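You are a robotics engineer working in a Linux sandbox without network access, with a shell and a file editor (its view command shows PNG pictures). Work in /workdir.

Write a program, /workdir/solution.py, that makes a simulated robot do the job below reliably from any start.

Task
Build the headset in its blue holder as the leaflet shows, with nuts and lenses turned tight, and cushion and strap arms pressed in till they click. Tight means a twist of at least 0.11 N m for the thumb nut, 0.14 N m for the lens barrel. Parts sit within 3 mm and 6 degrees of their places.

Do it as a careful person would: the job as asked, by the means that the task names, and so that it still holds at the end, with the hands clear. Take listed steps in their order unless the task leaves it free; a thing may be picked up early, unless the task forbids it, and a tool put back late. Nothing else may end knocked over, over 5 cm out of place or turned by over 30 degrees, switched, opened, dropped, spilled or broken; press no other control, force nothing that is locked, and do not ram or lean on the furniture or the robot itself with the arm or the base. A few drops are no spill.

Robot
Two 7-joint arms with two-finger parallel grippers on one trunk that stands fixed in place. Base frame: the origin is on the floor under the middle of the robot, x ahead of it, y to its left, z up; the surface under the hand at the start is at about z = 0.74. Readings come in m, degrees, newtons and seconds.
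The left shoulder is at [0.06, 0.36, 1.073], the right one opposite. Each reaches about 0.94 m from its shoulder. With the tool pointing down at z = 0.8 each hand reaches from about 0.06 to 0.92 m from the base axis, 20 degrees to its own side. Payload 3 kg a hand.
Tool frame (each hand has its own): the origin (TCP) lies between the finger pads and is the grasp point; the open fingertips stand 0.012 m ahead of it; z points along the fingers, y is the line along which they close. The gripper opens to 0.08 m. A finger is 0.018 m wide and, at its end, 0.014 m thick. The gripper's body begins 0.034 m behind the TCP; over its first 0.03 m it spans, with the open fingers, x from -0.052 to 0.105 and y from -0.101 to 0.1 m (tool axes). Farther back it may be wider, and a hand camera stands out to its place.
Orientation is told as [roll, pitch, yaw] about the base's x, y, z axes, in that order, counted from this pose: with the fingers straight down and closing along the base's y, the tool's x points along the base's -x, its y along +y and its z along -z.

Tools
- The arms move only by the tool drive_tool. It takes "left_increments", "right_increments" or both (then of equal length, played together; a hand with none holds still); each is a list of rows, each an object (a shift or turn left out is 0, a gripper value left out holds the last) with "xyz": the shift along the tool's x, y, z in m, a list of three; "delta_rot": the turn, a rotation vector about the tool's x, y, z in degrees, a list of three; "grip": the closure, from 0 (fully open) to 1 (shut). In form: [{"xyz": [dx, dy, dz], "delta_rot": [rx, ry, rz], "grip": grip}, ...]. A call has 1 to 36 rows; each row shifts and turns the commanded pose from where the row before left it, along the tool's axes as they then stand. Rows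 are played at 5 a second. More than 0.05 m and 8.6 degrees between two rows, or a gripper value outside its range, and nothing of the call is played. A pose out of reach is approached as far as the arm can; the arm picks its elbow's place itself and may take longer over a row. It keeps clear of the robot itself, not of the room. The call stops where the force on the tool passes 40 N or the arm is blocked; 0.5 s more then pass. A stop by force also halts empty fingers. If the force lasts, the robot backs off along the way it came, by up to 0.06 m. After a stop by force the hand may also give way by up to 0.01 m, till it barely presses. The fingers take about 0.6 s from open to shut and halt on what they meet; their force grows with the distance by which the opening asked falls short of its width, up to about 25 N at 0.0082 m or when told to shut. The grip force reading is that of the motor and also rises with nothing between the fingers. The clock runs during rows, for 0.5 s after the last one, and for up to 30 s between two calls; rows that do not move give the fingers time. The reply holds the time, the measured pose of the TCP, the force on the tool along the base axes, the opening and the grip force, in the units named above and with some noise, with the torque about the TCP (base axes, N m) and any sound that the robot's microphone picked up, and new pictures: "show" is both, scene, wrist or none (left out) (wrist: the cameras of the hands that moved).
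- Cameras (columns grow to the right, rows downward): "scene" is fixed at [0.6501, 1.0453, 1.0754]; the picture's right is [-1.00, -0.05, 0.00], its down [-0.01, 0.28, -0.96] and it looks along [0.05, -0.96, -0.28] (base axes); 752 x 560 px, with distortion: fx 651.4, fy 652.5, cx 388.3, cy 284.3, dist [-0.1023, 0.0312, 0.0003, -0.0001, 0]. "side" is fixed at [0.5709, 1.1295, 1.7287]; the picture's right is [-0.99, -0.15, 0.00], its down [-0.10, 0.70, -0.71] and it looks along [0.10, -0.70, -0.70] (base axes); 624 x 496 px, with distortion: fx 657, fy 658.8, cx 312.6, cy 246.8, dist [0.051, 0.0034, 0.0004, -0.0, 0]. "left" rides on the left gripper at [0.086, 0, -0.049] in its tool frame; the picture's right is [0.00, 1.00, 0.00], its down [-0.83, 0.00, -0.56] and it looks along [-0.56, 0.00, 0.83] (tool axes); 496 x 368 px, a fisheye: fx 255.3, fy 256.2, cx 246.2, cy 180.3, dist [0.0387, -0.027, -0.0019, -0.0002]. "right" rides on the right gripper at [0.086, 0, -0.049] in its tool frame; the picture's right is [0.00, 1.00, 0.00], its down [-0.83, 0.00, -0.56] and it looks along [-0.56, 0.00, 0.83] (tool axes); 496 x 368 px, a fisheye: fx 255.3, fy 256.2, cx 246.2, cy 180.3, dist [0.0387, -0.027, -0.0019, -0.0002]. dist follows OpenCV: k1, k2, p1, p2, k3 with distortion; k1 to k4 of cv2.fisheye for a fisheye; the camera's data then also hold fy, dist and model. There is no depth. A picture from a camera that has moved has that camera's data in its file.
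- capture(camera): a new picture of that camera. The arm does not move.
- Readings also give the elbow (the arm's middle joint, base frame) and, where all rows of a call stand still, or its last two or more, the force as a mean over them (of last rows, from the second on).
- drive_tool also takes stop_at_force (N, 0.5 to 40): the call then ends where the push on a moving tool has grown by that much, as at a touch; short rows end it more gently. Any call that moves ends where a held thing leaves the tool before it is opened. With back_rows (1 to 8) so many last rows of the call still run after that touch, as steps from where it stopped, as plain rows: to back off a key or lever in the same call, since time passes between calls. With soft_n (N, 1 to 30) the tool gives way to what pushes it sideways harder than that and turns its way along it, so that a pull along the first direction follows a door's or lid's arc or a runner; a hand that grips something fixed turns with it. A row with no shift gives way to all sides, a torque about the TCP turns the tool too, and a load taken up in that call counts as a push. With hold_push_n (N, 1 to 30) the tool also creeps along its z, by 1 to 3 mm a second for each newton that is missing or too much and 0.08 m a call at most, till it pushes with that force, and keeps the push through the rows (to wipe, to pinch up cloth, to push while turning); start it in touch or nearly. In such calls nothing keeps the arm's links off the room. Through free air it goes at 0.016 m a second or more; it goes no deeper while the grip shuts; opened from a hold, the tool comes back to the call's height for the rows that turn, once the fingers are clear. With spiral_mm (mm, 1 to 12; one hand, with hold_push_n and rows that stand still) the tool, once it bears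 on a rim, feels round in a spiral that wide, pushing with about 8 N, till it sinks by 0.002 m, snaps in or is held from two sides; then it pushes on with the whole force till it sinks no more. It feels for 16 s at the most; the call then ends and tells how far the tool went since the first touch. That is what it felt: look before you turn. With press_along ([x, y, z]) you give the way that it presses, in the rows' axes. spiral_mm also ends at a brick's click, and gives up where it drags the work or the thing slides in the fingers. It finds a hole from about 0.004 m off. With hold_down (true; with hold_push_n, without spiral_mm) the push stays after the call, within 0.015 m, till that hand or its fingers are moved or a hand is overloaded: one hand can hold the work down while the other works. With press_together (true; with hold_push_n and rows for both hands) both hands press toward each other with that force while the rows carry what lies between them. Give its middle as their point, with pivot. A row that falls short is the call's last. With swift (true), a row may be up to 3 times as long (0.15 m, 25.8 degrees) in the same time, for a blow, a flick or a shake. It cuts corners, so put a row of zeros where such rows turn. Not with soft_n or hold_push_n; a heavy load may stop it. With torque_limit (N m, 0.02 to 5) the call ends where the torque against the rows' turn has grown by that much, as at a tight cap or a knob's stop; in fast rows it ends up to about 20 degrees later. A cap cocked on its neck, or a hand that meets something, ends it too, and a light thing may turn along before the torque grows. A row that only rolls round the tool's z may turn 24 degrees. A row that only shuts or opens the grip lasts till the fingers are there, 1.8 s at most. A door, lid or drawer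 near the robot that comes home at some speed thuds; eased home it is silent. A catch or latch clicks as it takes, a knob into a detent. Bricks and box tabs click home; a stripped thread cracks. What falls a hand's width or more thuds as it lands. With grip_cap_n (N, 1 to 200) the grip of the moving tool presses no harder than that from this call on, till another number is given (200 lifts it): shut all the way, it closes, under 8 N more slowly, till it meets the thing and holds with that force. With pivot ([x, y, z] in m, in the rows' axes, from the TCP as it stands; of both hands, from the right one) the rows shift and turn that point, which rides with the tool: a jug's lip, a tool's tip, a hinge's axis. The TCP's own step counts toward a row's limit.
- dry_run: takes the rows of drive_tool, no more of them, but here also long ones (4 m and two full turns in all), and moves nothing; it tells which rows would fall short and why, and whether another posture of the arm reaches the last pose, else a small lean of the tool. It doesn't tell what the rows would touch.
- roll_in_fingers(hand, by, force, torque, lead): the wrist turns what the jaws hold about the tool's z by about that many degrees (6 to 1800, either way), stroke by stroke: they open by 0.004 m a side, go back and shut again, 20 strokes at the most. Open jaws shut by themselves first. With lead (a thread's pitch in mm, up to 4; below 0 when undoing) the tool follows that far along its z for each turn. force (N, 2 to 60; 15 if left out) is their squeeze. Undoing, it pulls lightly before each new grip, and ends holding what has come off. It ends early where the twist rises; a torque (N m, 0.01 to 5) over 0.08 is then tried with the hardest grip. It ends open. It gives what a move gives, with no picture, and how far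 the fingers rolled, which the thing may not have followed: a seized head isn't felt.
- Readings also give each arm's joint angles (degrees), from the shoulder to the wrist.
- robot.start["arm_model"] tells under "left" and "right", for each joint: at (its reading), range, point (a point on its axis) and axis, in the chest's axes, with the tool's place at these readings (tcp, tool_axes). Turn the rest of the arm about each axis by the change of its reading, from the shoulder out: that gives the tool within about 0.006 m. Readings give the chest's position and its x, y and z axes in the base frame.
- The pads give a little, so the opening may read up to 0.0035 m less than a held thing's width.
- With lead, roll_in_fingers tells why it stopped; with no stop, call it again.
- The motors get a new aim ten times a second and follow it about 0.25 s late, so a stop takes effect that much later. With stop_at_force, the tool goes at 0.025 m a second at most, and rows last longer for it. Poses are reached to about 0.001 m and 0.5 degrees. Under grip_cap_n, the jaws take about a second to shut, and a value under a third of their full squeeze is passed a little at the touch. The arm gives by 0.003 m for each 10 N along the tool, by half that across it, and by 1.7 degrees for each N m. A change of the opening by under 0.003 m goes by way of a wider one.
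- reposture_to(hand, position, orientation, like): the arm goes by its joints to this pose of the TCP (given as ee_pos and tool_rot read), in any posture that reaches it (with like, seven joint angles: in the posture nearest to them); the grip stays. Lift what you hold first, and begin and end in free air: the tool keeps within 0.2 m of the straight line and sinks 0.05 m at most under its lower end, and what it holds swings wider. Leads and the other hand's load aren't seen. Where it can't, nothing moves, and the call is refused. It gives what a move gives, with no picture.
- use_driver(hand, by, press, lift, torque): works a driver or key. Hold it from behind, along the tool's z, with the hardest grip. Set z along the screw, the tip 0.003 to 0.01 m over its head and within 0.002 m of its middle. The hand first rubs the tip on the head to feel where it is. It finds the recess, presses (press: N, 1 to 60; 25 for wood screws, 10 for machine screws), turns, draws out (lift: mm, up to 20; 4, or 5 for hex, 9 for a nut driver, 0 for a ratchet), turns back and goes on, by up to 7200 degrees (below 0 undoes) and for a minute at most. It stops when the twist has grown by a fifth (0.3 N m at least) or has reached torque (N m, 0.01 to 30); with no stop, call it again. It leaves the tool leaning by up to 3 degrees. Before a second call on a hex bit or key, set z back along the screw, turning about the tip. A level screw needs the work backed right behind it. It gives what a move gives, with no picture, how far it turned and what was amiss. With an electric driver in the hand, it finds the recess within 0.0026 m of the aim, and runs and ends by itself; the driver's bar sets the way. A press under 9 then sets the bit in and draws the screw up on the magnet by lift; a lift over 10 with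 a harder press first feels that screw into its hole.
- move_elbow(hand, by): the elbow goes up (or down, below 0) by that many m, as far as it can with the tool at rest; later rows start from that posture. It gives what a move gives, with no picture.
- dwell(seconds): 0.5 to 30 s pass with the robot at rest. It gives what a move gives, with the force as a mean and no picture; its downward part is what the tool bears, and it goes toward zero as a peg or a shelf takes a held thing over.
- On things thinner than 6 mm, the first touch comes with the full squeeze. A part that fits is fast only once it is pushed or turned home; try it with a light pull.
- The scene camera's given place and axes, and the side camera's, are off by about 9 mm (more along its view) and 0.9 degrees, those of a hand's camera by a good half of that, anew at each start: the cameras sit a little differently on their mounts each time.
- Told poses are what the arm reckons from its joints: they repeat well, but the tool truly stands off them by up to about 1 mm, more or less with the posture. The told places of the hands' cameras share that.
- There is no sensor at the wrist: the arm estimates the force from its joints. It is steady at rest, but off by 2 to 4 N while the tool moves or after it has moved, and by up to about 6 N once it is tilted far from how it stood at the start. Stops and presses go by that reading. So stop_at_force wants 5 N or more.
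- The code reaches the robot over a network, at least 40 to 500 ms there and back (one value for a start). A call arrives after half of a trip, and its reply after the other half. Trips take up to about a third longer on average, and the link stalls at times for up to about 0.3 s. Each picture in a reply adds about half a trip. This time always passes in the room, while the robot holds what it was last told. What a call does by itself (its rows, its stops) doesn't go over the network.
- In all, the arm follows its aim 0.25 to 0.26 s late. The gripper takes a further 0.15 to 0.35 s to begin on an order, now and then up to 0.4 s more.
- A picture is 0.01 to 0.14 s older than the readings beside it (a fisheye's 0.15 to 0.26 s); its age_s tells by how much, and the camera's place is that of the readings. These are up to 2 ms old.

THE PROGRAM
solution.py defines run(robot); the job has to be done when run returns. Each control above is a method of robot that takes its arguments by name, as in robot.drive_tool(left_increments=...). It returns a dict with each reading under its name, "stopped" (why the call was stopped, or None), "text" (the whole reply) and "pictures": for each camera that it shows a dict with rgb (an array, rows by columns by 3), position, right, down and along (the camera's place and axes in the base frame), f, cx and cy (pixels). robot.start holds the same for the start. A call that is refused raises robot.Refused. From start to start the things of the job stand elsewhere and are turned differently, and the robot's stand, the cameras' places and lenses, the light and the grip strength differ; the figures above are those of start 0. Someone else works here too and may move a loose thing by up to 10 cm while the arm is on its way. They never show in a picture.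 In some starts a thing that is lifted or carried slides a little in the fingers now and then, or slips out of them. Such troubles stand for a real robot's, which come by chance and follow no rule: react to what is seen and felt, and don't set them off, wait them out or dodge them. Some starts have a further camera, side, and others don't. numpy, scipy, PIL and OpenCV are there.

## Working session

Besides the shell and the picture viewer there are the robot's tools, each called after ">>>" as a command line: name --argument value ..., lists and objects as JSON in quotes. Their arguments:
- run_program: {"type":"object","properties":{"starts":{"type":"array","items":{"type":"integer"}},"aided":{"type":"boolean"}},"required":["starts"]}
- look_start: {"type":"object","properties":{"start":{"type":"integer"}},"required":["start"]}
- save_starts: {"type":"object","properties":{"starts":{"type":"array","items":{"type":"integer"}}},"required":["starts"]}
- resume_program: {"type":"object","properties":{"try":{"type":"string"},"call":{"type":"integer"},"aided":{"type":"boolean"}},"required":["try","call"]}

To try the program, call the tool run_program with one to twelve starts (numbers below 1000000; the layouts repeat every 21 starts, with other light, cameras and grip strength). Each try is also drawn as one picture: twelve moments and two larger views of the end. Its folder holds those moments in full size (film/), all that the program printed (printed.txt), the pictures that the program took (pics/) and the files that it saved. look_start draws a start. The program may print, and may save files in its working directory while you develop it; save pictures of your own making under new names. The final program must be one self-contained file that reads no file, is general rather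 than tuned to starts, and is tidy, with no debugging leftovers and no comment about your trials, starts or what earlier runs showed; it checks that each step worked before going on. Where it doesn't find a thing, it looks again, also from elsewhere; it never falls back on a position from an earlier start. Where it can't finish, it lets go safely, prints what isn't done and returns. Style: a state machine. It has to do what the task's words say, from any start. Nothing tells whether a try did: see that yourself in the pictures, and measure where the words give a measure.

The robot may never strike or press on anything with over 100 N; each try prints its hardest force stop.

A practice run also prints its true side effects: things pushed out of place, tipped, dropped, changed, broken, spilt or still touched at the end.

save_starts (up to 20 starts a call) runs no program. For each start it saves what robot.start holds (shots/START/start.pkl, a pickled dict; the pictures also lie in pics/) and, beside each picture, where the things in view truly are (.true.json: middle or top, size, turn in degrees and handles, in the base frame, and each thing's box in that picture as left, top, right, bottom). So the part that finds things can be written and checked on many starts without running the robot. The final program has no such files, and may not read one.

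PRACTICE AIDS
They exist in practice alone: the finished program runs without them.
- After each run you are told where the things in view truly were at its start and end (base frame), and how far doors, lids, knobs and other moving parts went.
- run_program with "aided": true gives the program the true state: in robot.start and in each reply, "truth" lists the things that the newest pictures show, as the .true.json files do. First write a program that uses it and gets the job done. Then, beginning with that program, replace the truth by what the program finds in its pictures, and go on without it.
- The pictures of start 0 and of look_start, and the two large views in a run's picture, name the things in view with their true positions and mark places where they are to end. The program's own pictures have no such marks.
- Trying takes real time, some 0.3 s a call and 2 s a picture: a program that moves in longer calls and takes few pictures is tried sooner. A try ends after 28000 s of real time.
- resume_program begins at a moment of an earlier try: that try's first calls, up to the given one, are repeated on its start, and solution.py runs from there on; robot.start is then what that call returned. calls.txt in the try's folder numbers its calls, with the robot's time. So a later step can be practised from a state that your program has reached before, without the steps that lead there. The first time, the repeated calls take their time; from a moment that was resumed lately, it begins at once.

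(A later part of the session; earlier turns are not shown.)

```bash
cd /workdir; cat src/40_vision.py
```

```text
# ---------------------------------------------------------------- seeing

GAMMA = 2.2
# Colours as logarithms of brightness, red to green and blue to green, all against the bench's:
# where the colour lies when it is dull, where when it glares, and how far it scatters.
COLOURS = {
    'bench': ((-0.5, -0.01, 0.01), (0.2, 0.0, 0.0), (0.12, 0.025, 0.03)),
    'blue': ((-0.6, -0.34, 0.39), (-0.05, -0.2, 0.22), (0.2, 0.05, 0.06)),
    'brass': ((-0.65, 0.25, -1.3), (0.45, 0.06, -0.2), (0.3, 0.05, 0.13)),
    'dark': ((-1.9, -0.04, 0.07), (-0.55, -0.04, 0.07), (0.2, 0.06, 0.07)),
    'foam': ((-0.5, -0.05, 0.09), (-0.05, -0.05, 0.09), (0.15, 0.03, 0.04)),
    'green': ((-0.75, -0.72, -0.28), (-0.25, -0.3, -0.1), (0.25, 0.1, 0.08)),
    'grey': ((-0.15, -0.05, 0.09), (0.25, -0.05, 0.08), (0.12, 0.025, 0.03)),
    'label': ((-0.1, -0.05, 0.08), (0.6, -0.01, 0.02), (0.1, 0.03, 0.04)),
    'navy': ((-1.4, -0.26, 0.6), (-0.5, -0.08, 0.2), (0.3, 0.07, 0.08)),
    'orange': ((-0.45, 0.38, -0.46), (0.1, 0.2, -0.16), (0.22, 0.05, 0.07)),
    'teal': ((-0.85, -0.26, 0.16), (0.1, -0.16, 0.12), (0.2, 0.05, 0.05)),
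    'white': ((0.2, -0.03, 0.05), (0.6, 0.0, 0.0), (0.1, 0.04, 0.05)),
}
BENCH_Z = 740.0
BENCH_LOW, BENCH_HIGH = np.array([490.0, -650.0]), np.array([1000.0, 750.0])


def plane_points(low, high, step, z):
    """A level grid of points, indexed by x and y."""
    x, y = np.meshgrid(np.arange(low[0], high[0], step), np.arange(low[1], high[1], step), indexing='ij')
    return np.stack([x, y, np.full(x.shape, z)], -1)


def gripper_boxes(width):
    """The gripper as boxes in the tool's frame, each a low and a high corner; fingers first."""
    boxes = []
    for side in (-1, 1):
        for half, inner, outer, back, tip in ((9, 0, 14.5, -4, 12), (9.5, 8, 19, -12, -4),
                                              (10, 12, 24, -20, -12), (10.5, 0, 27.5, -34, -20)):
            ys = sorted([side * (width / 2 + inner), side * (width / 2 + outer)])
            boxes.append(((-half, ys[0], back), (half, ys[1], tip)))
    boxes += [((-23, -102, -110), (23, 102, -34)), ((-53, -18, -84), (-23, 18, -43)),
              ((74, -17, -84), (113, 17, -47))]
    return np.array(boxes, float)


class View:
    """A picture of a hand's camera, with where it was taken from and the things known to cover the bench."""

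    def __init__(self, picture, tool, mount, width, covers=()):
        self.picture, self.tool, self.width, self.covers = picture, tool, width, covers
        self.rgb = np.ascontiguousarray(picture['rgb'])
        self.smooth = cv2.GaussianBlur((self.rgb.astype(np.float32) / 255) ** GAMMA, (0, 0), 0.6)
        self.focal = np.array([picture['f'], picture.get('fy', picture['f'])])
        self.centre = np.array([picture['cx'], picture['cy']])
        self.remount(mount)
        self.tones, self.maps = None, {}

    def likeness(self, colour, shade=0.0):
        """A map of how much the picture looks like one of the colours, from 0 to 1; a shade may darken it."""
        if self.tones is None:
            logs = np.log(cv2.GaussianBlur(self.rgb.astype(np.float32), (0, 0), 0.7) + 6)
            tones = np.dstack([logs.mean(-1), logs[..., 0] - logs[..., 1], logs[..., 2] - logs[..., 1]])
            points = plane_points(BENCH_LOW + [20, 170], BENCH_HIGH - [20, 170], 8, BENCH_Z).reshape(-1, 3)
            points = points[self.shows(points, self.covers)]
            points = points[np.argsort(np.linalg.norm(points - self.eye, axis=1))[:2500]]
            bench = self.sample(tones, self.project(points)[None])[0] if len(points) else tones[180]
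            self.tones = tones - np.median(bench, 0)
        if (colour, shade) not in self.maps:
            dull, glaring, scatter = np.array(COLOURS[colour], np.float32)
            off, span = (self.tones - dull) / scatter, (glaring - dull) / scatter
            off -= np.clip(off @ span / (span @ span), 0, 1)[..., None] * span
            off[..., 0] -= np.clip(off[..., 0], -shade / scatter[0], 0)
            self.maps[colour, shade] = 1 / (1 + np.sum(off * off, -1) / 6) ** 3
        return self.maps[colour, shade]

    def colour_match(self, shape, pose, others=(), fitted=False):
        """How well the colours of a thing at this pose are borne out. A fitted one lies in the hand's shadow."""
        shares = []
        for colour, points in shape.swatches.items():
            if not (fitted and colour == 'bench'):
                points = apply(pose, points)
                values = self.sample(self.likeness(colour, 0.5 * fitted), self.project(points)[None])[0]
                shares.append(np.where(self.shows(points, others), values, 0.25).mean())
        return float(np.prod(shares) ** (1 / len(shares)))

    def slants(self):
        """A blurred map of the edges in the picture, as the products of their normals' parts."""
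        logs = np.log(self.smooth.mean(-1) + 0.01)
        x, y = cv2.Sobel(logs, -1, 1, 0), cv2.Sobel(logs, -1, 0, 1)
        return cv2.GaussianBlur(np.dstack([x * x, 2 * x * y, y * y]) / (x * x + y * y + 1.0)[..., None], (0, 0), 1.8)

    def rough_match(self, shape, axes, origins):
        """For many poses of a thing at once, how well its colours and its edges show, as a logarithm."""
        def pixels(points):
            return self.project(origins[:, None] + points @ axes.transpose(0, 2, 1))

        colours = [self.sample(self.likeness(colour, 0.3), pixels(np.array(points))).mean(1)
                   for colour, points in shape.swatches.items() if colour != 'bench']
        some = np.random.default_rng(0).choice(len(shape.points), 120, p=shape.weights / shape.weights.sum())
        points, faces = shape.points[some], shape.faces[some]
        facing = np.einsum('npj,pkj->npk', (self.eye - origins)[:, None] @ axes - points, faces)
        seen, there = (facing[..., 0] >= 0) & (facing[..., 1] <= 0), pixels(points)
        x, y = np.moveaxis(unit(pixels(points + shape.tangents[some]) - there), -1, 0)
        edges = np.sum(self.sample(self.slants, there) * np.dstack([y * y, -x * y, x * x]), -1)
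        return np.log(np.add(colours, 0.1)).mean(0) + np.log(np.sum(edges * seen, 1) / (seen.sum(1) + 1) + 0.05)

    def remount(self, mount):
        self.mount = mount
        self.camera = self.tool @ mount
        self.eye = self.camera[:3, 3]

    def project(self, points):
        q = (points - self.eye) @ self.camera[:3, :3]
        r = np.maximum(np.hypot(q[..., 0], q[..., 1]), 1e-9)
        angle = np.minimum(np.arctan2(r, q[..., 2]), 1.35)
        k, square = self.picture['dist'], angle * angle
        bent = angle * (1 + square * (k[0] + square * (k[1] + square * (k[2] + square * k[3]))))
        return q[..., :2] * (bent / r)[..., None] * self.focal + self.centre

    def sample(self, image, pixels):
        pixels = pixels.astype(np.float32)
        return cv2.remap(image, pixels[..., 0], pixels[..., 1], cv2.INTER_LINEAR, borderMode=cv2.BORDER_REPLICATE)

    def shows(self, points, things=()):
        """Which points are in the picture and hidden neither by the gripper nor by the things."""
        pixels = self.project(points)
        seen = np.all((pixels > 5) & (pixels < np.array(self.rgb.shape[1::-1]) - 6), -1)
        seen &= np.linalg.norm((pixels - self.centre) / self.focal, axis=-1) < 1.0
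        eye = self.mount[:3, 3]
        way = apply(inverse(self.tool), points) - eye
        way = np.where(np.abs(way) < 1e-6, 1e-6, way)
        for low, high in gripper_boxes(self.width)[:9]:
            a, b = (low - 1.2 - eye) / way, (high + 1.2 - eye) / way
            enter, leave = np.minimum(a, b).max(-1), np.maximum(a, b).min(-1)
            seen &= ~((enter < leave) & (enter < 1) & (leave > 0))
        for shape, pose in things:
            back = inverse(pose)
            seen[seen] = ~shape.hides(apply(back, points[seen]), apply(back, self.eye))
        return seen

    def edges(self, things, others=()):
        """The edge samples of the things that are in view: points, tangents, signs, weights."""
        found = []
        for shape, pose in things:
            to_eye = apply(inverse(pose), self.eye) - shape.points
            facing = np.einsum('nkj,nj->nk', shape.faces, to_eye)
            keep = (facing[:, 0] >= 0) & (facing[:, 1] <= 0)
            keep &= np.abs(np.sum(unit(to_eye) * shape.tangents, 1)) < 0.96
            points = apply(pose, shape.points + shape.bulges * unit(np.cross(shape.tangents, to_eye)))
            keep[keep] = self.shows(points[keep], list(things) + list(others))
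            found.append(np.c_[points, shape.tangents @ pose[:3, :3].T, shape.signs, shape.weights][keep])
        return np.concatenate(found)

    def profiles(self, edges, reach):
        """The picture's contrast across each edge sample, at every half pixel out to the reach."""
        pixels = self.project(edges[:, :3])
        along = unit(self.project(edges[:, :3] + 0.5 * edges[:, 3:6]) - pixels)
        across = np.c_[along[:, 1], -along[:, 0]]
        steps = np.arange(-reach - 0.5, reach + 0.6, 0.5)
        line = pixels[:, None] + steps[None, :, None] * across[:, None]
        colour = sum(self.sample(self.smooth, line + k * along[:, None]) for k in (-1.2, 0, 1.2)) / 3
        slope = colour[:, 2:] - colour[:, :-2]
        bright = slope.mean(-1)
        hue = np.linalg.norm(slope - bright[..., None], axis=-1)
        sign = edges[:, 6:7]
        contrast = np.where(sign == 0, np.hypot(bright, hue), np.maximum(sign * bright, 0))
        level = colour[:, 1:-1].mean(-1) ** (1 / GAMMA)
        strength = contrast / (contrast + GAMMA * level ** (GAMMA - 1) * (0.004 + 0.025 * level) + 1e-6)
        return across, contrast, strength

    def measure(self, edges, reach, about):
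        """How far each edge sample moves across itself, in pixels, for each motion of a frame; and its profiles."""
        across, contrast, strength = self.profiles(edges, reach)
        points = edges[:, :3]
        pixels = self.project(points)
        gradient = np.stack([np.sum((self.project(points + 0.1 * axis) - pixels) * across, 1) / 0.1
                             for axis in about[:3, :3].T], 1)
        return np.c_[gradient, np.radians(np.cross(apply(inverse(about), points), gradient))], contrast, strength


class Views(list):
    """Several views that serve as one. Each edge sample ends with the number of its view."""

    def edges(self, things, others=()):
        found = [view.edges(things, others) for view in self]
        return np.concatenate([np.c_[edges, np.full(len(edges), number)] for number, edges in enumerate(found)])

    def measure(self, edges, reach, about):
        found = [self[int(number)].measure(edges[edges[:, -1] == number], reach, about) for number in np.unique(edges[:, -1])]
        return [np.concatenate(arrays) for arrays in zip(*found)]

    def colour_match(self, shape, pose, others=(), fitted=False):
        return float(np.mean([view.colour_match(shape, pose, others, fitted) for view in self]))


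def nearest_peaks(contrast, strength):
    """For each profile, the offset in pixels of its best peak near the middle, and its strength."""
    offsets = (np.arange(contrast.shape[1]) - contrast.shape[1] // 2) * 0.5
    peak = (contrast[:, 1:-1] >= contrast[:, :-2]) & (contrast[:, 1:-1] > contrast[:, 2:])
    merit = peak * strength[:, 1:-1] * np.exp(-0.5 * (offsets[1:-1] / 1.6) ** 2)
    best, rows = merit.argmax(1) + 1, np.arange(len(contrast))
    before, at, after = (contrast[rows, best + k] for k in (-1, 0, 1))
    fine = 0.25 * (before - after) / np.minimum(before - 2 * at + after, -1e-6)
    return offsets[best] + np.clip(fine, -0.25, 0.25), strength[rows, best] * (merit.max(1) > 0)


GUESSES = special.ndtri(qmc.Halton(6, seed=0).random(2000).clip(0.01, 0.99)) * 1.2
Fit = collections.namedtuple('Fit', 'change support count information')


def align(view, things, about, sigma, others=(), search=True):
    """The common motion of the things that best lays their edges on those in the picture.

    sigma is the expected shift along and turn about each axis of the frame 'about'. The result's
    change is that motion in the base frame, its support the share of edges that were found.
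    """
    sigma = np.array(sigma, float)
    edges = view.edges(things, others)
    if len(edges) < 8:
        return Fit(np.eye(4), 0.0, 0, np.zeros((6, 6)))

    def moved(six):
        change = about @ motion(six) @ inverse(about)
        return change, np.c_[apply(change, edges[:, :3]), edges[:, 3:6] @ change[:3, :3].T, edges[:, 6:]]

    six = np.zeros(6)
    for scale in (1.0, 0.45, 0.18) if search else ():
        now = moved(six)[1][::max(1, len(edges) // 200)]
        rates, _, strength = view.measure(now, 20, about)
        step = scale * math.sqrt(np.mean(np.sum((rates * sigma) ** 2, 1)))
        strength = ndimage.gaussian_filter1d(strength ** 2, max(0.5, 0.5 * step), axis=1)
        tries = np.r_[np.zeros((1, 6)), GUESSES * sigma * scale]
        cells = np.clip(np.rint(2 * tries @ rates.T).astype(int) + 40, 0, 80)
        merit = strength[np.arange(len(now)), cells] @ now[:, 7] / now[:, 7].sum()
        six = six + tries[np.argmax(merit - 0.002 * np.sum(((six + tries) / sigma) ** 2, 1))]
    if search:
        change = moved(six)[0]
        edges = view.edges([(shape, change @ pose) for shape, pose in things], others)
        if len(edges) < 8:
            return Fit(np.eye(4), 0.0, 0, np.zeros((6, 6)))
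        edges = moved(six_of(inverse(motion(six))))[1]
    for tolerance in 1.5, 1.0, 0.7, 0.5, 0.5:
        change, now = moved(six)
        rates, contrast, strength = view.measure(now, 4, about)
        offsets, strength = nearest_peaks(contrast, strength)
        rates = np.c_[rates, now[:, 6]]
        bloom, extra = 0.0, np.zeros(7)
        for _ in range(3):
            weights = now[:, 7] * strength ** 2 / (1 + ((offsets - rates @ extra) / tolerance) ** 2) ** 2
            weights = weights * 3.0 / (1 + len(now) / 150)
            information = rates.T @ (rates * weights[:, None])
            prior = 1 / np.r_[sigma, 0.3] ** 2
            extra = np.linalg.solve(information + np.diag(prior),
                                    rates.T @ (weights * offsets) - prior * np.r_[six, bloom])
        six = six + extra[:6]
    found = strength * np.exp(-0.5 * ((offsets - rates @ extra) / 0.7) ** 2)
    support = float(np.average(found, weights=now[:, 7]))
    information = information[:6, :6] - np.outer(information[:6, 6], information[6, :6]) / (information[6, 6] + prior[6])
    return Fit(moved(six)[0], support, len(now), information)


def colour_peaks(view, shape, z, low, high, count, yaws):
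    """The upright poses between two corners of the bench where a thing's colours match best."""
    step = 2.0 if shape.radius < 40 else 3.5
    rim = int((shape.radius + 20) / step) + 2
    low, high = np.maximum(low, view.eye[:2] - 520), np.minimum(high, view.eye[:2] + 520)
    if np.any(high - low < 2 * step):
        return []
    cells = plane_points(low - rim * step, high + rim * step, step, z)
    size = np.array(cells.shape[:2]) - 2 * rim
    seen = view.shows(cells[::3, ::3].reshape(-1, 3)).reshape(cells[::3, ::3].shape[:2])
    seen = np.repeat(np.repeat(seen, 3, 0), 3, 1)[:cells.shape[0], :cells.shape[1]]
    layers = {}
    for colour, points in shape.swatches.items():
        for height in {point[2] for point in points}:
            values = view.sample(view.likeness(colour), view.project(cells + [0, 0, height]))
            layers[colour, height] = np.where(seen, values, np.float32(0.15))
    yaws = np.arange(*yaws or (0, max(shape.period, 1)), min(15.0, math.degrees(1.6 * step / shape.radius)))
    best, best_yaw = np.zeros(size, np.float32), np.zeros(size)
    for yaw in yaws:
        match = np.ones(size, np.float32)
        for colour, points in shape.swatches.items():
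            total = np.zeros(size, np.float32)
            for (i, j), point in zip(np.rint(apply(placed(yaw=yaw), points)[:, :2] / step).astype(int) + rim, points):
                total += layers[colour, point[2]][i:i + size[0], j:j + size[1]]
            match *= total / len(points)
        best_yaw[match > best] = yaw
        best = np.maximum(best, match)
    best = cv2.GaussianBlur(best, (0, 0), 0.8) ** (1 / len(shape.swatches))
    peaks = []
    for _ in range(count):
        i, j = np.unravel_index(best.argmax(), size)
        if best[i, j] < 0.3:
            break
        peaks.append(placed(*cells[i + rim, j + rim], best_yaw[i, j]))
        cv2.circle(best, (int(j), int(i)), int(min(shape.radius + 5, 30) / step), 0, -1)
    return peaks


Sighting = collections.namedtuple('Sighting', 'merit pose')
LYING, TUMBLED = (2.5, 2.5, 0.3, 0.1, 0.1, 5.0), (3.0, 3.0, 3.0, 4.0, 4.0, 4.0)


def on_bench(pose):
    """Whether a pose is that of a thing that stands upright on the bare bench."""
    return np.allclose(pose[2], [0, 0, 1, BENCH_Z])


def lying(shape, pose, doubt):
    """How far off a thing that lies at a pose may be, along and about each axis."""
    swing = min(5.0, math.degrees(doubt / shape.radius))
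    if on_bench(pose):
        return doubt, doubt, 0.3, 0.1, 0.1, swing if shape.period else 0.01
    return np.repeat([doubt, swing], 3) / 2


def sighting(view, shape, guess, sigma, others=()):
    """A thing's pose near a guess, and how well its edges and colours bear it out."""
    sigma = np.array(sigma, float)
    sigma[5] = min(sigma[5], math.degrees(sigma[0] / shape.radius)) if shape.period else 0.01
    fit = align(view, [(shape, guess)], guess, sigma, others)
    pose = fit.change @ guess
    return Sighting(fit.support * view.colour_match(shape, pose, others), pose)


def sightings(view, shape, z, low=BENCH_LOW, high=BENCH_HIGH, count=3, sigma=LYING, others=(), yaws=None):
    """Where the picture shows such a thing lying between two corners of the bench, best first."""
    turns = [0] if yaws else {0: [0], 90: [0, 22, 45, 67], 180: [0], 360: [0, 180]}[shape.period]
    found = [max((sighting(view, shape, guess @ placed(yaw=yaw), sigma, others) for yaw in turns),
                 key=lambda seen: seen.merit) for guess in colour_peaks(view, shape, z, low, high, count, yaws)]
    return sorted(found, key=lambda seen: -seen.merit)


def clues(views, shape, spin, spot, reach, twins, loose):
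    """The poses near a spot that the views roughly bear out: turned by a spin, and if loose at any height and lean.

    A guess is the place of the middle, the height of the lowest point, two leans and a turn.
    """
    random, solid = np.random.default_rng(0), solid_points(shape)
    corners, freedom = solid[spatial.ConvexHull(solid).vertices], np.array([1, 1, loose, loose, loose, 1])

    def poses(guesses):
        lean, yaw = (Rotation.from_rotvec(guesses[:, 3:] * axes, degrees=True) for axes in ((1, 1, 0), UP))
        axes = (lean * yaw).as_matrix() @ turn(spin)
        return axes, np.c_[guesses[:, :2] - axes[:, :2] @ shape.middle,
                           BENCH_Z + np.abs(guesses[:, 2]) - (axes[:, 2] @ corners.T).min(1)]

    def merits(guesses):
        taken = sum(np.linalg.norm(guesses[:, :2] - twin[:2], axis=1) < 15 for twin in twins)
        match = np.mean([view.rough_match(shape, *poses(guesses)) for view in views], 0)
        return match - taken - 0.001 * (np.abs(guesses[:, 2]) + np.hypot(guesses[:, 3], guesses[:, 4]))

    count = round((2000 + 100 * reach) * (1 if loose else 0.3))
    guesses = random.uniform(-1, 1, (count, 6)) * [reach, reach, 1, 60, 60, 180] * freedom + [*spot[:2], 0, 0, 0, 0]
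    guesses[:, 2] = 90 * guesses[:, 2] ** 3
    guesses[:, 3:5] *= random.random((count, 1))
    guesses = guesses[np.argsort(-merits(guesses))]
    for scale in 1, 0.8, 0.6, 0.4, 0.25, 0.12:
        kept = round(scale * count / 30) + 10
        steps = scale * random.normal(size=(kept, 20, 6)) * np.repeat([6, min(20, 500 / shape.radius)], 3) * freedom
        steps[:, 0] = 0
        tries = guesses[:kept, None] + steps
        found = merits(tries.reshape(-1, 6)).reshape(kept, -1)
        guesses = tries[np.arange(kept), found.argmax(1)][np.argsort(-found.max(1))]
    distinct = []
    for pose in map(frame, *poses(guesses)):
        if all(np.linalg.norm(apply(pose, corners) - apply(other, corners), axis=1).mean() > 8 for other in distinct):
            distinct.append(pose)
    return distinct[:6]


def tumbled_sighting(views, shape, spins, spot, reach, others):
    """How a thing lies near a spot, by several views: turned by one of the spins, and maybe leaning on other things.

    Colours are known only for its top, so they don't help to choose among spins.
    """
    twins, seen = [apply(pose, shape.middle) for other, pose in others if other is shape], []
    for spin, loose in itertools.product(spins, (False, True)):
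        for guess in clues(views, shape, spin, spot, reach, twins, loose):
            about = frame(np.eye(3), apply(guess, shape.middle))
            fit = align(views, [(shape, guess)], about, TUMBLED if loose else LYING, others)
            pose = (fit.change @ about if loose else levelled(fit.change @ about, about[2, 3])) @ inverse(about) @ guess
            points = apply(pose, solid_points(shape))
            free, over = room(np.maximum(points, [-np.inf, -np.inf, BENCH_Z + 3]), others), points[:, 2].min() - BENCH_Z
            odd = max(-free / 3.5, -over / 6, min(free, over) / 10, 0.33 * loose)
            colours = views.colour_match(shape, pose, others, True) ** 0.5 if len(spins) == 1 else 0.85
            seen.append(Sighting(fit.support * colours / (1 + odd ** 2), pose))
    return max(seen, key=lambda sight: sight.merit)
```

```bash
cd /workdir; cat src/60_planning.py; cat dev/harness.py dev/p8.py; cat dev/drops.json
```

```text
# ---------------------------------------------------------------- planning

BACK_OF_BENCH = 1050.0
LOOK_HEIGHT = 45.0
RELEASE_GAP = 5.0

# An arm with a grasp, how wide its fingers come, and what speaks against it.
Hold = collections.namedtuple('Hold', 'cost arm grasp opening')
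# A hold that takes a part to a goal, which is its seat or a free spot on the way there.
Plan = collections.namedtuple('Plan', 'cost arm grasp opening goal final')


def box_points(low, high, spacing):
    """Points on the surface of a box."""
    axes = [np.linspace(a, b, max(2, math.ceil((b - a) / spacing) + 1)) for a, b in zip(low, high)]
    points = np.stack(np.meshgrid(*axes), -1).reshape(-1, 3)
    return points[np.any((points == low) | (points == high), 1)]


@functools.cache
def gripper_balls(opening):
    """The gripper and wrist as small balls in the tool's frame: their middles and radii."""
    boxes = gripper_boxes(opening)
    fingers = np.concatenate([box_points(low, high, 4.6) for low, high in boxes[:8]])
    body = np.concatenate([box_points(low, high, 12) for low, high in boxes[8:]])
    wrist = box_points(np.array([-45, -45, -200]), np.array([45, 45, -110]), 30)
    radii = np.repeat([0.0, 5.0, 15.0], [len(fingers), len(body), len(wrist)])
    return np.concatenate([fingers, body, wrist]), radii


def gripper_room(tool, opening, things, enough=4.0):
    """The least distance from the gripper to the things, the bench and what stands at its back."""
    points, radii = gripper_balls(round(opening))
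    points = apply(tool, points)
    free = np.minimum(points[:, 2] - BENCH_Z + 0.5, BACK_OF_BENCH - points[:, 0]) - radii
    return room(points, things, radii, min(enough, float(free.min())))


def drawn_back(tool, by):
    """A tool's pose on its way to a grasp: as far upward as is square to the line along which it closes."""
    return shifted(tool, by * unit(np.cross(tool[:3, 1], np.cross(UP, tool[:3, 1]))))


def strain(arm, tool, rise):
    """What it costs an arm to work between a pose and some way over it; infinite if it can't."""
    reach = min(arm.spare_reach(tool), arm.spare_reach(raised(tool, rise)))
    if reach < 2 or tool[2, 2] > -0.55 or (twist := arm.spare_twist(tool)) < 10:
        return math.inf
    return max(0, 35 - reach) ** 2 / 300 + max(0, 30 - twist) / 10


def pick_hold(arm, shape, grasp, pose, things):
    """How an arm would take a loose part with a grasp, or None."""
    tool, holds = pose @ grasp.pose, []
    cost = strain(arm, tool, LOOK_HEIGHT + 25)
    for gap, extra in ((14, 0.0), (9, 0.5), (5, 1.5)) if cost < math.inf else ():
        opening = min(WIDEST, grasp.width + gap)
        free = gripper_room(tool, opening, things)
        if free >= 0.7 and gripper_room(tool, opening, [(shape, pose)]) >= 0.5:
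            holds.append(Hold(cost + extra + 0.4 * (4 - free) + 1.5 * max(0, 1.8 - free), arm, grasp, opening))
            if free > 3:
                break
    return min(holds, key=lambda hold: hold.cost, default=None)


def pick_holds(arms, part, things):
    """All ways to take a part, the best first."""
    holds = (pick_hold(arm, part.kind.shape, grasp, part.pose, things) for arm in arms for grasp in part.fit_grasps())
    return sorted(filter(None, holds), key=lambda hold: hold.cost + hold.grasp.cost)


def drop_cost(arm, kind, grasp, goal, things, final, limit=math.inf):
    """What it costs an arm to bring a part to a goal with a grasp and let go; infinite from a limit on."""
    if final and not grasp.firm:
        return math.inf
    tool, screwing = goal @ grasp.pose, final and kind.thread
    cost = strain(arm, tool, kind.hover + 25)
    if screwing and cost < limit:
        cost = 2 * cost + max(0, 80 - arm.spare_twist(tool)) / 10
    if cost >= limit or screwing and any(
            gripper_room(tool @ placed(yaw=yaw), 1.55 * grasp.width, things) <= 1 for yaw in (0, 25, 50)):
        return math.inf
    free = min(gripper_room(tool, grasp.width + gap, things) for gap in (0, RELEASE_GAP))
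    cost += max(0, 3 - free) * 0.6
    return cost if cost < limit and free >= 0.7 else math.inf


def free_roll(arm, tool, width, things):
    """The angles between which an upright tool can roll about a round part and open from it."""
    limits = []
    for way in -5, 5:
        angle = 0
        while abs(angle) < 280:
            pose = tool @ placed(yaw=angle + way)
            if arm.spare_twist(pose) < 28 or min(gripper_room(pose, width * k, things) for k in (1.0, 1.55)) < 1.0:
                break
            angle += way
        limits.append(angle)
    return limits


def equivalents(shape, pose, step=15):
    """The poses in which a part looks the same."""
    return [pose @ placed(yaw=yaw) for yaw in range(0, 360, shape.period or step)]


def direct_plan(holds, kind, seat, things):
    """The best way straight to the seat, or None."""
    best, limit, hopeless = None, math.inf, set()
    for hold in holds:
        cost = hold.cost + hold.grasp.cost
        if cost < limit and hold.grasp.firm and hold.arm not in hopeless:
            for goal in equivalents(kind.shape, seat):
                total = cost + drop_cost(hold.arm, kind, hold.grasp, goal, things, True, limit - cost)
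                if total < limit:
                    best, limit = Plan(total, hold.arm, hold.grasp, hold.opening, goal, True), total
            if not kind.shape.period:
                hopeless.add(hold.arm)
    return best


def free_spots(shape, near, things):
    """Poses on the bench where a part could lie, the nearest to a point first, with how cramped they are."""
    spots = plane_points(BENCH_LOW + 60, BENCH_HIGH - [200, 60], 20, BENCH_Z).reshape(-1, 3)
    for spot in spots[np.argsort(np.linalg.norm(spots[:, :2] - near, axis=1))]:
        if room(spot[None] + [0, 0, 2], things) >= 32:
            for yaw in range(0, 360, 30) if shape.period else (0,):
                pose = placed(*spot, yaw)
                if (free := room(apply(pose, solid_points(shape)), things)) >= 22:
                    yield pose, (Shape.BORDER - free) / 15


def plan_to_spot(holds, kind, near, things, onward=lambda spot, limit: 0.0):
    """The best way to a free spot, counting what the way onward from there costs; or None."""
    best, limit, workable = None, math.inf, 0
    for spot, cramped in itertools.islice(free_spots(kind.shape, near, things), 500 if holds else 0):
        later = cramped + onward(spot, limit - cramped - holds[0].cost)
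        for hold, goal in itertools.product(holds[:12], equivalents(kind.shape, spot, 60)):
            cost = later + hold.cost + hold.grasp.cost / 2
            goal = goal if hold.grasp.landing is None else goal @ hold.grasp.landing
            if cost < limit:
                cost += drop_cost(hold.arm, kind, hold.grasp, goal, things, False, limit - cost)
                if cost < limit:
                    best, limit = Plan(cost, hold.arm, hold.grasp, hold.opening, goal, False), cost
        workable += best is not None
        if workable >= 60:
            break
    return best


def staged_plan(arms, holds, part, seat, things, later):
    """The best first leg of a way to the seat over a free spot of the bench, or None.

    later are the things as they will be when the part's turn comes.
    """
    kind, endings = part.kind, []
    for arm, grasp in itertools.product(arms, part.grasps if holds else ()):
        goals = equivalents(kind.shape, seat, 360)
        cost = grasp.cost + min(drop_cost(arm, kind, grasp, goal, later, True) for goal in goals)
        if cost < math.inf:
            endings.append((cost, arm, grasp))
    endings = sorted(endings, key=lambda ending: ending[0])[:10]

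    def onward(spot, limit):
        least = math.inf
        for cost, arm, grasp in endings:
            if cost < min(least, limit) and (hold := pick_hold(arm, kind.shape, grasp, spot, later)):
                least = min(least, cost + hold.cost)
        return least

    near = (part.pose[:2, 3] + seat[:2, 3]) / 2 - [80, 0]
    return plan_to_spot(holds, kind, near, things, onward) if endings else None


def plan_move(arms, part, seat, things):
    """How to move a loose part toward its seat, or None if no hand can. One that has tumbled is laid down first."""
    holds = pick_holds(arms, part, things)
    if part.tipped:
        return plan_to_spot(holds, part.kind, part.pose[:2, 3] - [100, 0], things)
    direct = direct_plan(holds, part.kind, seat, things)
    cost = direct.cost if direct and on_bench(part.pose) else math.inf
    if cost < 3.5 + 4 * part.moves:
        return direct
    staged = staged_plan(arms, holds, part, seat, things, things)
    return staged if staged and staged.cost + 2 < cost else direct


def within_grasp(arms, part, things):
    """Whether some hand can take a part without strain."""
    holds = (pick_hold(arm, part.kind.shape, grasp, part.pose, things) for grasp in part.fit_grasps() for arm in arms)
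    return any(hold and hold.cost < 3 for hold in holds)
"""dev wrapper: logs calls and fits, checkpoints the job at each state, resumes"""
import sys,os,pickle,json,time,io,traceback,glob
sys.path.insert(0,'/workdir/dev')
import numpy as np, sol
from sol import *
np.set_printoptions(suppress=True,linewidth=220,precision=2)
LOG=open('log.txt','w'); FITS=[]; REPLIES=[]
def log(*a): print(*a,file=LOG,flush=True)
def f(x,n=1): return '['+' '.join(('%.*f'%(n,v)) for v in np.ravel(x))+']'
def short(t):
    for a,b in (('stopped in row','STOP'),(' (left hand)',''),(' (right hand)',''),(': the force on the tool changed by as much as was asked',' force'),("; the commanded pose now lies on the row's line, as far along as the tool got",''),('; the commanded pose is now the measured one',' cmd=meas')): t=t.replace(a,b)
    return t
class Wrap:
    def __init__(s,robot,n): s.r=robot; s.start=robot.start; s.n=n; s.job=None; s.Refused=robot.Refused
    def __getattr__(s,name):
        def call(**k):
            s.n+=1
            try: r=getattr(s.r,name)(**k)
            except Exception as e: log('#%d'%s.n,name,'REFUSED',e); raise
            for p in r.get('pictures',{}).values(): p['n']=s.n
            h=k.get('hand') or k.get('camera') or ('left' if 'left_increments' in k else 'right')
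            o=' '.join('%s=%s'%(a.replace('stop_at_force','saf'),b) for a,b in k.items() if 'increments' not in a and a not in('hand','camera','press_along'))
            extra=[l for l in r['text'].split('\n') if l.strip() and not l.startswith(('left_','right_','chest ','t:')) and 'allow a turn' not in l and 'pics/' not in l]
            if h+'_ee_pos' in r:
                ax=Rotation.from_euler('xyz',r[h+'_tool_rot'],degrees=True).as_matrix()@DOWN; T=frame(ax,np.array(r[h+'_ee_pos'])*1e3); j=s.job; rel=''
                if j is not None and j.held is not None and j.plan is not None: rel='pg'+f(np.r_[(inverse(j.holder)@T@j.held)[:3,3]-(inverse(j.holder)@j.plan.goal)[:3,3],turn_of(inverse(j.holder)@T@j.held@inverse(j.plan.goal)@j.holder)],2)
                log('  #%d %.0fs'%(s.n,r['t']),h[0].upper(),name if name!='drive_tool' else '%dr'%len(k[h+'_increments']),o or '',f(T[:3,3]),rel or f(r[h+'_tool_rot']),'w%.1f'%(r[h+'_width']*1e3),'F',f(r[h+'_ft_force']),'Tz %.2f'%r[h+'_torque'][2],'q'+f(r[h+'_joint angles'],0),short(' | '.join(extra))[:400])
            if r.get('stopped') and 'changed by as much' not in r['stopped']: log('      STOPPED',r['stopped'])
            if name=='capture' and 'truth' in r and s.job.plan is not None:
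                j=s.job; T=r['truth']; T=T['things'] if isinstance(T,dict) else T; w=j.part.kind.name.split()[-1]; near=j.plan.arm.pose[:2,3]
                hit=sorted([t for t in T if t['name'].endswith(w)],key=lambda t:np.hypot(*(np.array(t['centre'][:2])*1e3-near)))[:1]
                for t in hit: log('      TRUE',t['name'],t['centre'],'yaw',t['yaw'],'tilt',t['tilt'],t['foot_top_z'])
            elif h+'_ee_pos' not in r and name!='capture': log('  #%d'%s.n,name,' | '.join(extra)[:400])
            return r
        return call
def names(job):
    d={id(p.kind.shape):p.kind.name for p in job.places}; d.update({id(job.holder_shape):'holder',id(job.cover_shape):'cover',id(job.stand_shape):'stand',id(job.leaflet_shape):'leaflet'}); return d
def shapes(job):
    d={p.kind.name:p.kind.shape for p in job.places}; d.update(holder=job.holder_shape,stand=job.stand_shape,leaflet=job.leaflet_shape); return d
def save(job,state,n):
    class P(pickle.Pickler):
        def persistent_id(s,o):
            if isinstance(o,Kind): return ('kind',o.name)
            if isinstance(o,Place): return ('place',o.name)
            if isinstance(o,Arm): return ('arm',o.hand)
    os.makedirs('ck',exist_ok=True)
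    d={k:v for k,v in vars(job).items() if k not in('arms','places','views') and not isinstance(v,Shape)}
    P(open('ck/%d.pkl'%n,'wb')).dump((d,[p.filled for p in job.places],[a.mount for a in job.arms],state))
def load(job,path):
    class U(pickle.Unpickler):
        def persistent_load(s,i): return {'kind':{p.kind.name:p.kind for p in job.places},'place':{p.name:p for p in job.places},'arm':{a.hand:a for a in job.arms}}[i[0]][i[1]]
    d,fl,ms,state=U(open(path,'rb')).load(); vars(job).update(d)
    for p,x in zip(job.places,fl): p.filled=x is not None and x is not False
    for a,m in zip(job.arms,ms): a.mount=m; a.covers=job.assembly()[:1] if job.holder is not None else ()
    for p in job.loose:
        if not hasattr(p,'face_down'): p.face_down=False; p.grasps=p.kind.grasps
    if job.plan and not (job.plan.grasp.landing is None or isinstance(job.plan.grasp.landing,np.ndarray)):
        g=job.plan.grasp; job.plan=job.plan._replace(grasp=Grasp(g[0],g[1],g[3],g[4]))
    return state
def main(robot,resume=None,until=None,patch=None):
    n=resume[1] if resume else 0
    w=Wrap(robot,n); w.start=dict(w.start); w.start.setdefault('pictures',{})
    if resume and 'left_ee_pos' not in w.start: w.start=dict(w.dwell(seconds=.5))
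    job=Job(w); w.job=job; N=names(job); state='find_holder'
    if resume: state=load(job,'/workdir/runs/%s/ck/%d.pkl'%resume); log('resumed',resume,state)
    raw=sol.align
    def al(view,things,about,sigma,*a,**k):
        r=raw(view,things,about,sigma,*a,**k); st=[x.name for x in traceback.extract_stack()]
        if 'sightings' not in st and 'calibrate' not in st and not isinstance(view,Views):
            log('     fit p%s'%view.picture.get('n'),N.get(id(things[0][0])),'sup %.2f n%d'%(r.support,r.count),f(six_of(inverse(about)@r.change@about),2))
            FITS.append((view.picture.get('n'),view.tool,view.mount,view.width,[(N.get(id(s)),r.change@p) for s,p in things],[(N.get(id(s)),p) for s,p in (a[0] if a else k.get('others',()))]))
        return r
    sol.align=al
    raw2=sol.sightings
    def si(view,shape,*a,**k):
        r=raw2(view,shape,*a,**k)
        if state in('relocate','search') and [x for x in r if x.merit>.15] and shape is job.part.kind.shape or state in('find_holder','find_leaflet'): log('     seen p%s'%view.picture.get('n'),N.get(id(shape)),[(round(x.merit,2),f(six_of(x.pose)[[0,1,5]],0)) for x in r if x.merit>.1])
        return r
    raw3=sol.tumbled_sighting; TUM=[]
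    def ts(views,shape,spins,spot,reach,others):
        r=raw3(views,shape,spins,spot,reach,others)
        log('     TUMBLED',[v.picture.get('n') for v in views],N.get(id(shape)),'merit %.2f'%r.merit,r.pose is not None and (f(apply(r.pose,shape.middle))+' yaw %.0f tilt %.0f'%(yaw_of(r.pose),tilt_of(r.pose))+' flat'*on_bench(r.pose)))
        b=job.part.kind.badge
        if b and r.pose is not None: log('       badge %.2f'%raw(views,[(b,r.pose)],r.pose,SEATED,others).support)
        TUM.append(([(v.picture.get('n'),v.tool,v.mount,v.width) for v in views],N.get(id(shape)),spins,spot,reach,[(N.get(id(s)),p) for s,p in others],r.merit,r.pose)); pickle.dump(TUM,open('tumbled.pkl','wb'))
        return r
    sol.tumbled_sighting=ts
    sol.sightings=si; sol.print=lambda *a:(print(*a),log(*a))
    if patch: patch(job,log)
    t0=time.time()
    try:
        while state:
            save(job,state,w.n); P=job.plan
            log('%s @%d'%(state.upper(),w.n),*([job.place.name,'<-',job.part.kind.name,P.arm.hand,'tilt %.0f'%(180-tilt_of(P.grasp.pose)),'final' if P.final else 'stage','cost %.1f'%P.cost,'open',P.opening,f(np.r_[job.part.pose[:3,3],yaw_of(job.part.pose),tilt_of(job.part.pose)]),'DOWN'*getattr(job.part,'face_down',0)] if state=='approach' else []))
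            if until and until(job,state): break
            was=state
            state=job.step(getattr(job,state))
            state=state and state.__name__
            if was=='survey':
                log('  mounts',[f(six_of(inverse(MOUNT)@a.mount),2) for a in job.arms],'holder',f(six_of(job.holder),2)); log('  parts',[(p.kind.name.split()[-1],None if p.pose is None else f(np.r_[p.pose[:2,3],yaw_of(p.pose)],0)) for p in job.loose])
            if was=='find_leaflet': log('  leaflet',f(six_of(job.stand@inverse(LEAN))))
    except Stuck as e: log('STUCK',e); print('STUCK',e)
    except Exception: log(traceback.format_exc()); print(traceback.format_exc()[-1500:])
    finally: pickle.dump(FITS,open('fits.pkl','wb'))
    print('done',[p.name for p in job.places if p.filled][-1:],'calls',w.n,'real %.0f'%(time.time()-t0))
"""practice only: lets go of the load at a random moment of the carry"""
from sol import *
import os,re,traceback,json
def patch(job,log):
    s=int(re.search(r'start(\d+)',os.getcwd()+' start0').group(1)); cfg=json.load(open('/workdir/dev/drops.json')); log('cwd',os.getcwd())
    first,each,seed=cfg.get(str(s),cfg['*']); rng=np.random.default_rng(s*100+seed); drops=collections.Counter(); raw=Arm.follow
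    def follow(arm,poses,grips=None,**o):
        st=[x.name for x in traceback.extract_stack()]
        if job.held is not None and not o and 'carry' in st and st[-2]=='travel' and job.places.index(job.place)>=first and drops[job.place.name]<each:
            big=job.part.kind.shape.radius>50; second=big and len(poses)<12 and distance(arm.pose,job.over_seat(job.part.kind.hover+30))<100
            if not big or second or rng.random()<.7:
                drops[job.place.name]+=1; i=int(rng.integers(max(1,int(cfg.get('from',0)*len(poses))),len(poses)))
                log('DROP',job.part.kind.name,'row',i,'of',len(poses),'at',(inverse(job.holder)@poses[i]@job.held)[:3,3].round())
                w=arm.load_width; raw(arm,poses[:i+4],{i:arm.width+7}); arm.load_width=w; arm.drive([{'grip':1.0},STILL]); return None
        return raw(arm,poses,grips,**o)
    Arm.follow=follow
{"*":[0,1,3],"from":0}
```

```bash
cd /workdir; nproc; cat > src/00_head.py <<'P'
"""Builds the headset in its holder with two arms and their hand cameras.

The parts are found and lined up by laying the edges of their models on the pictures. A state machine
(Job) takes the places in the order of the leaflet: it fetches a part, lowers it into its seat, screws
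or clicks it home where that is needed, and looks whether it sits there before it goes on.

Lengths are in millimetres and angles in degrees. A pose is a 4 x 4 matrix.
"""
import collections
import contextlib
import functools
import itertools
import math

import cv2
import numpy as np
from scipy import ndimage, optimize, spatial, special
from scipy.spatial.transform import Rotation
from scipy.stats import qmc
P
dev/build.sh; cp dev/sol.py solution.py; python3 -c "import solution"; python3 -m pyflakes solution.py 2>&1 | head; cat src/10_geometry.py src/20_shape.py
```

```text
2
python3.13: No module named pyflakes
# ---------------------------------------------------------------- geometry

def placed(x=0.0, y=0.0, z=0.0, yaw=0.0):
    """An upright pose."""
    c, s = math.cos(math.radians(yaw)), math.sin(math.radians(yaw))
    return np.array([[c, -s, 0, x], [s, c, 0, y], [0, 0, 1, z], [0, 0, 0, 1.0]])


def frame(axes, origin):
    pose = np.eye(4)
    pose[:3, :3], pose[:3, 3] = axes, origin
    return pose


def turn(vector):
    """The rotation matrix of a rotation vector in degrees."""
    return cv2.Rodrigues(np.radians(np.asarray(vector, float)))[0]


def turn_of(axes):
    return Rotation.from_matrix(axes[:3, :3]).as_rotvec(degrees=True)


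def motion(six):
    """A pose from a shift and a rotation vector."""
    return frame(turn(six[3:]), six[:3])


def six_of(pose):
    return np.r_[pose[:3, 3], turn_of(pose)]


def inverse(pose):
    return np.linalg.inv(pose)


def apply(pose, points):
    return np.asarray(points, float) @ pose[:3, :3].T + pose[:3, 3]


def shifted(pose, shift):
    return frame(pose[:3, :3], pose[:3, 3] + shift)


def raised(pose, height):
    return shifted(pose, [0, 0, height])


def levelled(pose, z):
    return placed(*pose[:2, 3], z, yaw_of(pose))


def yaw_of(pose):
    return math.degrees(math.atan2(pose[1, 0] - pose[0, 1], pose[0, 0] + pose[1, 1]))


def tilt_of(pose):
    return math.degrees(math.acos(min(1.0, max(-1.0, pose[2, 2]))))


def wrap(angle, period=360.0):
    return (angle + period / 2) % period - period / 2


def unit(vector):
    return vector / np.maximum(np.linalg.norm(vector, axis=-1, keepdims=True), 1e-9)


def distance(a, b):
    return float(np.linalg.norm(a[:3, 3] - b[:3, 3]))


def rectangle(u, v, length, width):
    return np.array([[1, -1], [1, 1], [-1, 1], [-1, -1]]) * [length / 2, width / 2] + [u, v]


def circle(u, v, radius, sides=24):
    angles = np.arange(sides) * 2 * np.pi / sides
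    return np.c_[u + radius * np.cos(angles), v + radius * np.sin(angles)]


def mirrored(half):
    """A closed outline from its right half, given from front to back."""
    half = np.array(half, float)
    return np.r_[half, half[::-1] * [-1, 1]]


def inset(outline, by):
    along = unit(np.roll(outline, -1, 0) - outline)
    inward = np.c_[-along[:, 1], along[:, 0]]
    both = inward + np.roll(inward, 1, 0)
    return outline + by * both / np.sum(both * inward, 1, keepdims=True)
# ---------------------------------------------------------------- models of things

UP, UNDER, NOWHERE = (0, 0, 1), (0, 0, -1), (0, 0, 0)


class Shape:
    """A rigid thing in its own frame: upright prisms, and the edges a camera sees of them.

    An edge's sign is 1 where the thing's side of it is the brighter, -1 where it is the
    darker and 0 where that depends on the light.
    """

    BORDER = 40.0

    def __init__(self, spacing, period=360, cell=0.5):
        """spacing lies between edge samples; after a turn by the period (0: any) it is the same."""
        self.spacing, self.period, self.cell = spacing, period, cell
        self.samples, self.prisms, self.swatches = [], [], {}

    def line(self, a, b, sign=0, weight=1.0, seen=NOWHERE, unseen=NOWHERE, bulge=0.0):
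        """A straight edge that counts while one face looks toward the camera and another away.

        With a bulge it is the right-hand outline of a rod of that radius.
        """
        a, b = np.array(a, float), np.array(b, float)
        length = np.linalg.norm(b - a)
        margin = 1.0 if length > 9 else 0.0
        count = max(1, round((length - 2 * margin) / self.spacing)) if weight else 0
        for s in margin + (np.arange(count) + 0.5) / max(count, 1) * (length - 2 * margin):
            self.samples.append([*(a + (b - a) * s / length), *((b - a) / length), sign, weight, *seen, *unseen, bulge])

    def mark(self, outline, z, sign=0, weight=1.0, face=UP):
        """A level outline, with the thing on the left of its way."""
        for a, b in zip(outline, np.roll(outline, -1, 0)):
            self.line([*a, z], [*b, z], sign, weight, face)

    def walls(self, outline, low, high, sign=0, top=1.0, crease=0.5, sides=0.5, foot=0.5):
        """The edges of upright walls, weighted by kind; a crease is a top edge over a wall in view."""
        ends = np.roll(outline, -1, 0)
        along = unit(ends - outline)
        outward = np.c_[along[:, 1], -along[:, 0], np.zeros(len(along))]
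        for a, b, before, face in zip(outline, ends, np.roll(outward, 1, 0), outward):
            self.line([*a, high], [*b, high], sign, top, UP, face)
            self.line([*a, high], [*b, high], 1, crease, UP, -face)
            self.line([*a, low], [*b, low], min(sign, 0), foot, face)
            self.line([*a, low], [*a, high], min(sign, 0), sides, before, face)
            self.line([*a, high], [*a, low], min(sign, 0), sides, face, before)
            self.line([*b, high], [*a, high], min(sign, 0), foot, face, UP)
            self.line([*b, low], [*a, low], min(sign, 0), foot, UNDER, face)

    def prism(self, outline, low, high, holes=(), **edges):
        """A solid with the edges of its outer walls."""
        self.bulk(outline, low, high, holes)
        self.walls(outline, low, high, **edges)

    def bulk(self, outline, low, high, holes=()):
        """A solid that hides and obstructs."""
        self.prisms.append((low, high, outline, holes))

    def swatch(self, colour, points, z):
        """Places where the thing shows a known colour."""
        self.swatches.setdefault(colour, []).extend((u, v, z) for u, v in points)

    def finish(self):
        table = np.array(self.samples)
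        self.points, self.tangents = table[:, :3], table[:, 3:6]
        self.signs, self.weights = table[:, 6], table[:, 7]
        self.faces = table[:, 8:14].reshape(-1, 2, 3)
        self.bulges = table[:, 14:15]
        corners = np.concatenate([outline for _, _, outline, _ in self.prisms])
        self.height = max(high for _, high, _, _ in self.prisms)
        self.radius = float(np.linalg.norm(corners, axis=1).max())
        self.origin = corners.min(0) - self.BORDER
        bottom = min(low for low, _, _, _ in self.prisms)
        self.box = np.array([[*corners.min(0), bottom], [*corners.max(0), self.height]]) + [[-self.BORDER], [self.BORDER]]
        self.middle = self.box.mean(0)
        self.extent = float(np.linalg.norm(np.abs(self.box).max(0) - self.BORDER)) + self.BORDER
        size = np.ceil((corners.max(0) + self.BORDER - self.origin) / self.cell).astype(int)
        layers = {}
        for low, high, outline, holes in self.prisms:
            mask = np.zeros(4 * size[::-1], np.uint8)
            for ring, value in [(outline, 255)] + [(hole, 0) for hole in holes]:
                cells = np.round((ring - self.origin) / self.cell * 4 - 0.5).astype(np.int32)
                cv2.fillPoly(mask, [cells], value)
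            mask = cv2.resize(mask, tuple(size), interpolation=cv2.INTER_AREA) > 160
            layers[low, high] = layers.get((low, high), False) | mask
        self.layers = []
        for (low, high), mask in layers.items():
            outside, inside = ndimage.distance_transform_edt(~mask), ndimage.distance_transform_edt(mask)
            field = np.where(mask, 0.5 - inside, outside - 0.5) * self.cell
            self.layers.append((low, high, field.astype(np.float32).T))
        return self

    def clearance(self, points):
        """How far points in the thing's frame are from it; negative inside, BORDER at most."""
        size = self.layers[0][2].shape
        cells = np.floor((points[..., :2] - self.origin) / self.cell).astype(int)
        i, j = np.clip(cells[..., 0], 0, size[0] - 1), np.clip(cells[..., 1], 0, size[1] - 1)
        least = np.full(points.shape[:-1], self.BORDER)
        for low, high, field in self.layers:
            across = field[i, j]
            over = np.maximum(points[..., 2] - high, low - points[..., 2])
            gap = np.hypot(np.maximum(across, 0), np.maximum(over, 0))
            least = np.minimum(least, gap + np.minimum(np.maximum(across, over), 0))
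        return least

    def hides(self, points, eye):
        """Which points, in the thing's frame, it hides from the eye."""
        way = unit(eye - points)
        hidden = np.zeros(len(points), bool)
        nearest = np.clip(-np.sum(points * way, 1), 0, None)
        near = np.linalg.norm(points + way * nearest[:, None], axis=1) < self.radius + self.height
        index = np.flatnonzero(near)
        reach = np.linalg.norm(eye - points[index], axis=1)
        gone = np.full(len(index), 1.0)
        for _ in range(40):
            if not len(index):
                break
            gap = self.clearance(points[index] + way[index] * gone[:, None])
            hidden[index[gap < -0.3]] = True
            gone = gone + np.maximum(gap, 1.0)
            going = (gap >= -0.3) & (gone < reach)
            index, gone, reach = index[going], gone[going], reach[going]
        return hidden


def grid(u, v, length, width, columns, rows):
    us = np.linspace(-length / 2, length / 2, columns) if columns > 1 else [0]
    vs = np.linspace(-width / 2, width / 2, rows) if rows > 1 else [0]
    return [(u + a, v + b) for a in us for b in vs]


def around(outline, count):
    """Points spread evenly along a closed outline."""
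    ring = np.r_[outline, outline[:1]]
    run = np.r_[0, np.cumsum(np.linalg.norm(np.diff(ring, axis=0), axis=1))]
    at = (np.arange(count) + 0.5) / count * run[-1]
    return np.c_[np.interp(at, run, ring[:, 0]), np.interp(at, run, ring[:, 1])]


@functools.cache
def solid_points(shape):
    """Points along the edges of a thing's solids."""
    points = []
    for low, high, outline, _ in shape.prisms:
        length = np.linalg.norm(np.roll(outline, -1, 0) - outline, axis=1).sum()
        ring = np.r_[outline[::max(1, len(outline) // 8)], around(outline, math.ceil(length / 6))]
        points += [np.c_[ring, np.full(len(ring), z)] for z in (low, high)]
    return np.concatenate(points)


def resting(shape, spin):
    """The pose of a thing that is turned by a rotation vector and lies with its middle over the origin."""
    pose = frame(turn(spin), -turn(spin) @ shape.middle)
    return raised(pose, -apply(pose, solid_points(shape))[:, 2].min())


def room(points, things, radii=0.0, enough=Shape.BORDER):
    """The least distance from points or balls to any of the things, up to what is enough."""
    radii = np.broadcast_to(radii, len(points))
    least, low, high = min(enough, Shape.BORDER - radii.max()), points.min(0), points.max(0)
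    for shape, pose in things:
        if math.dist(pose[:3, 3], np.clip(pose[:3, 3], low, high)) < shape.extent:
            local = (points - pose[:3, 3]) @ pose[:3, :3]
            slack = (Shape.BORDER - least - radii)[:, None]
            near = np.all((local > shape.box[0] + slack) & (local < shape.box[1] - slack), 1)
            if near.any():
                least = min(least, float((shape.clearance(local[near]) - radii[near]).min()))
    return least
```

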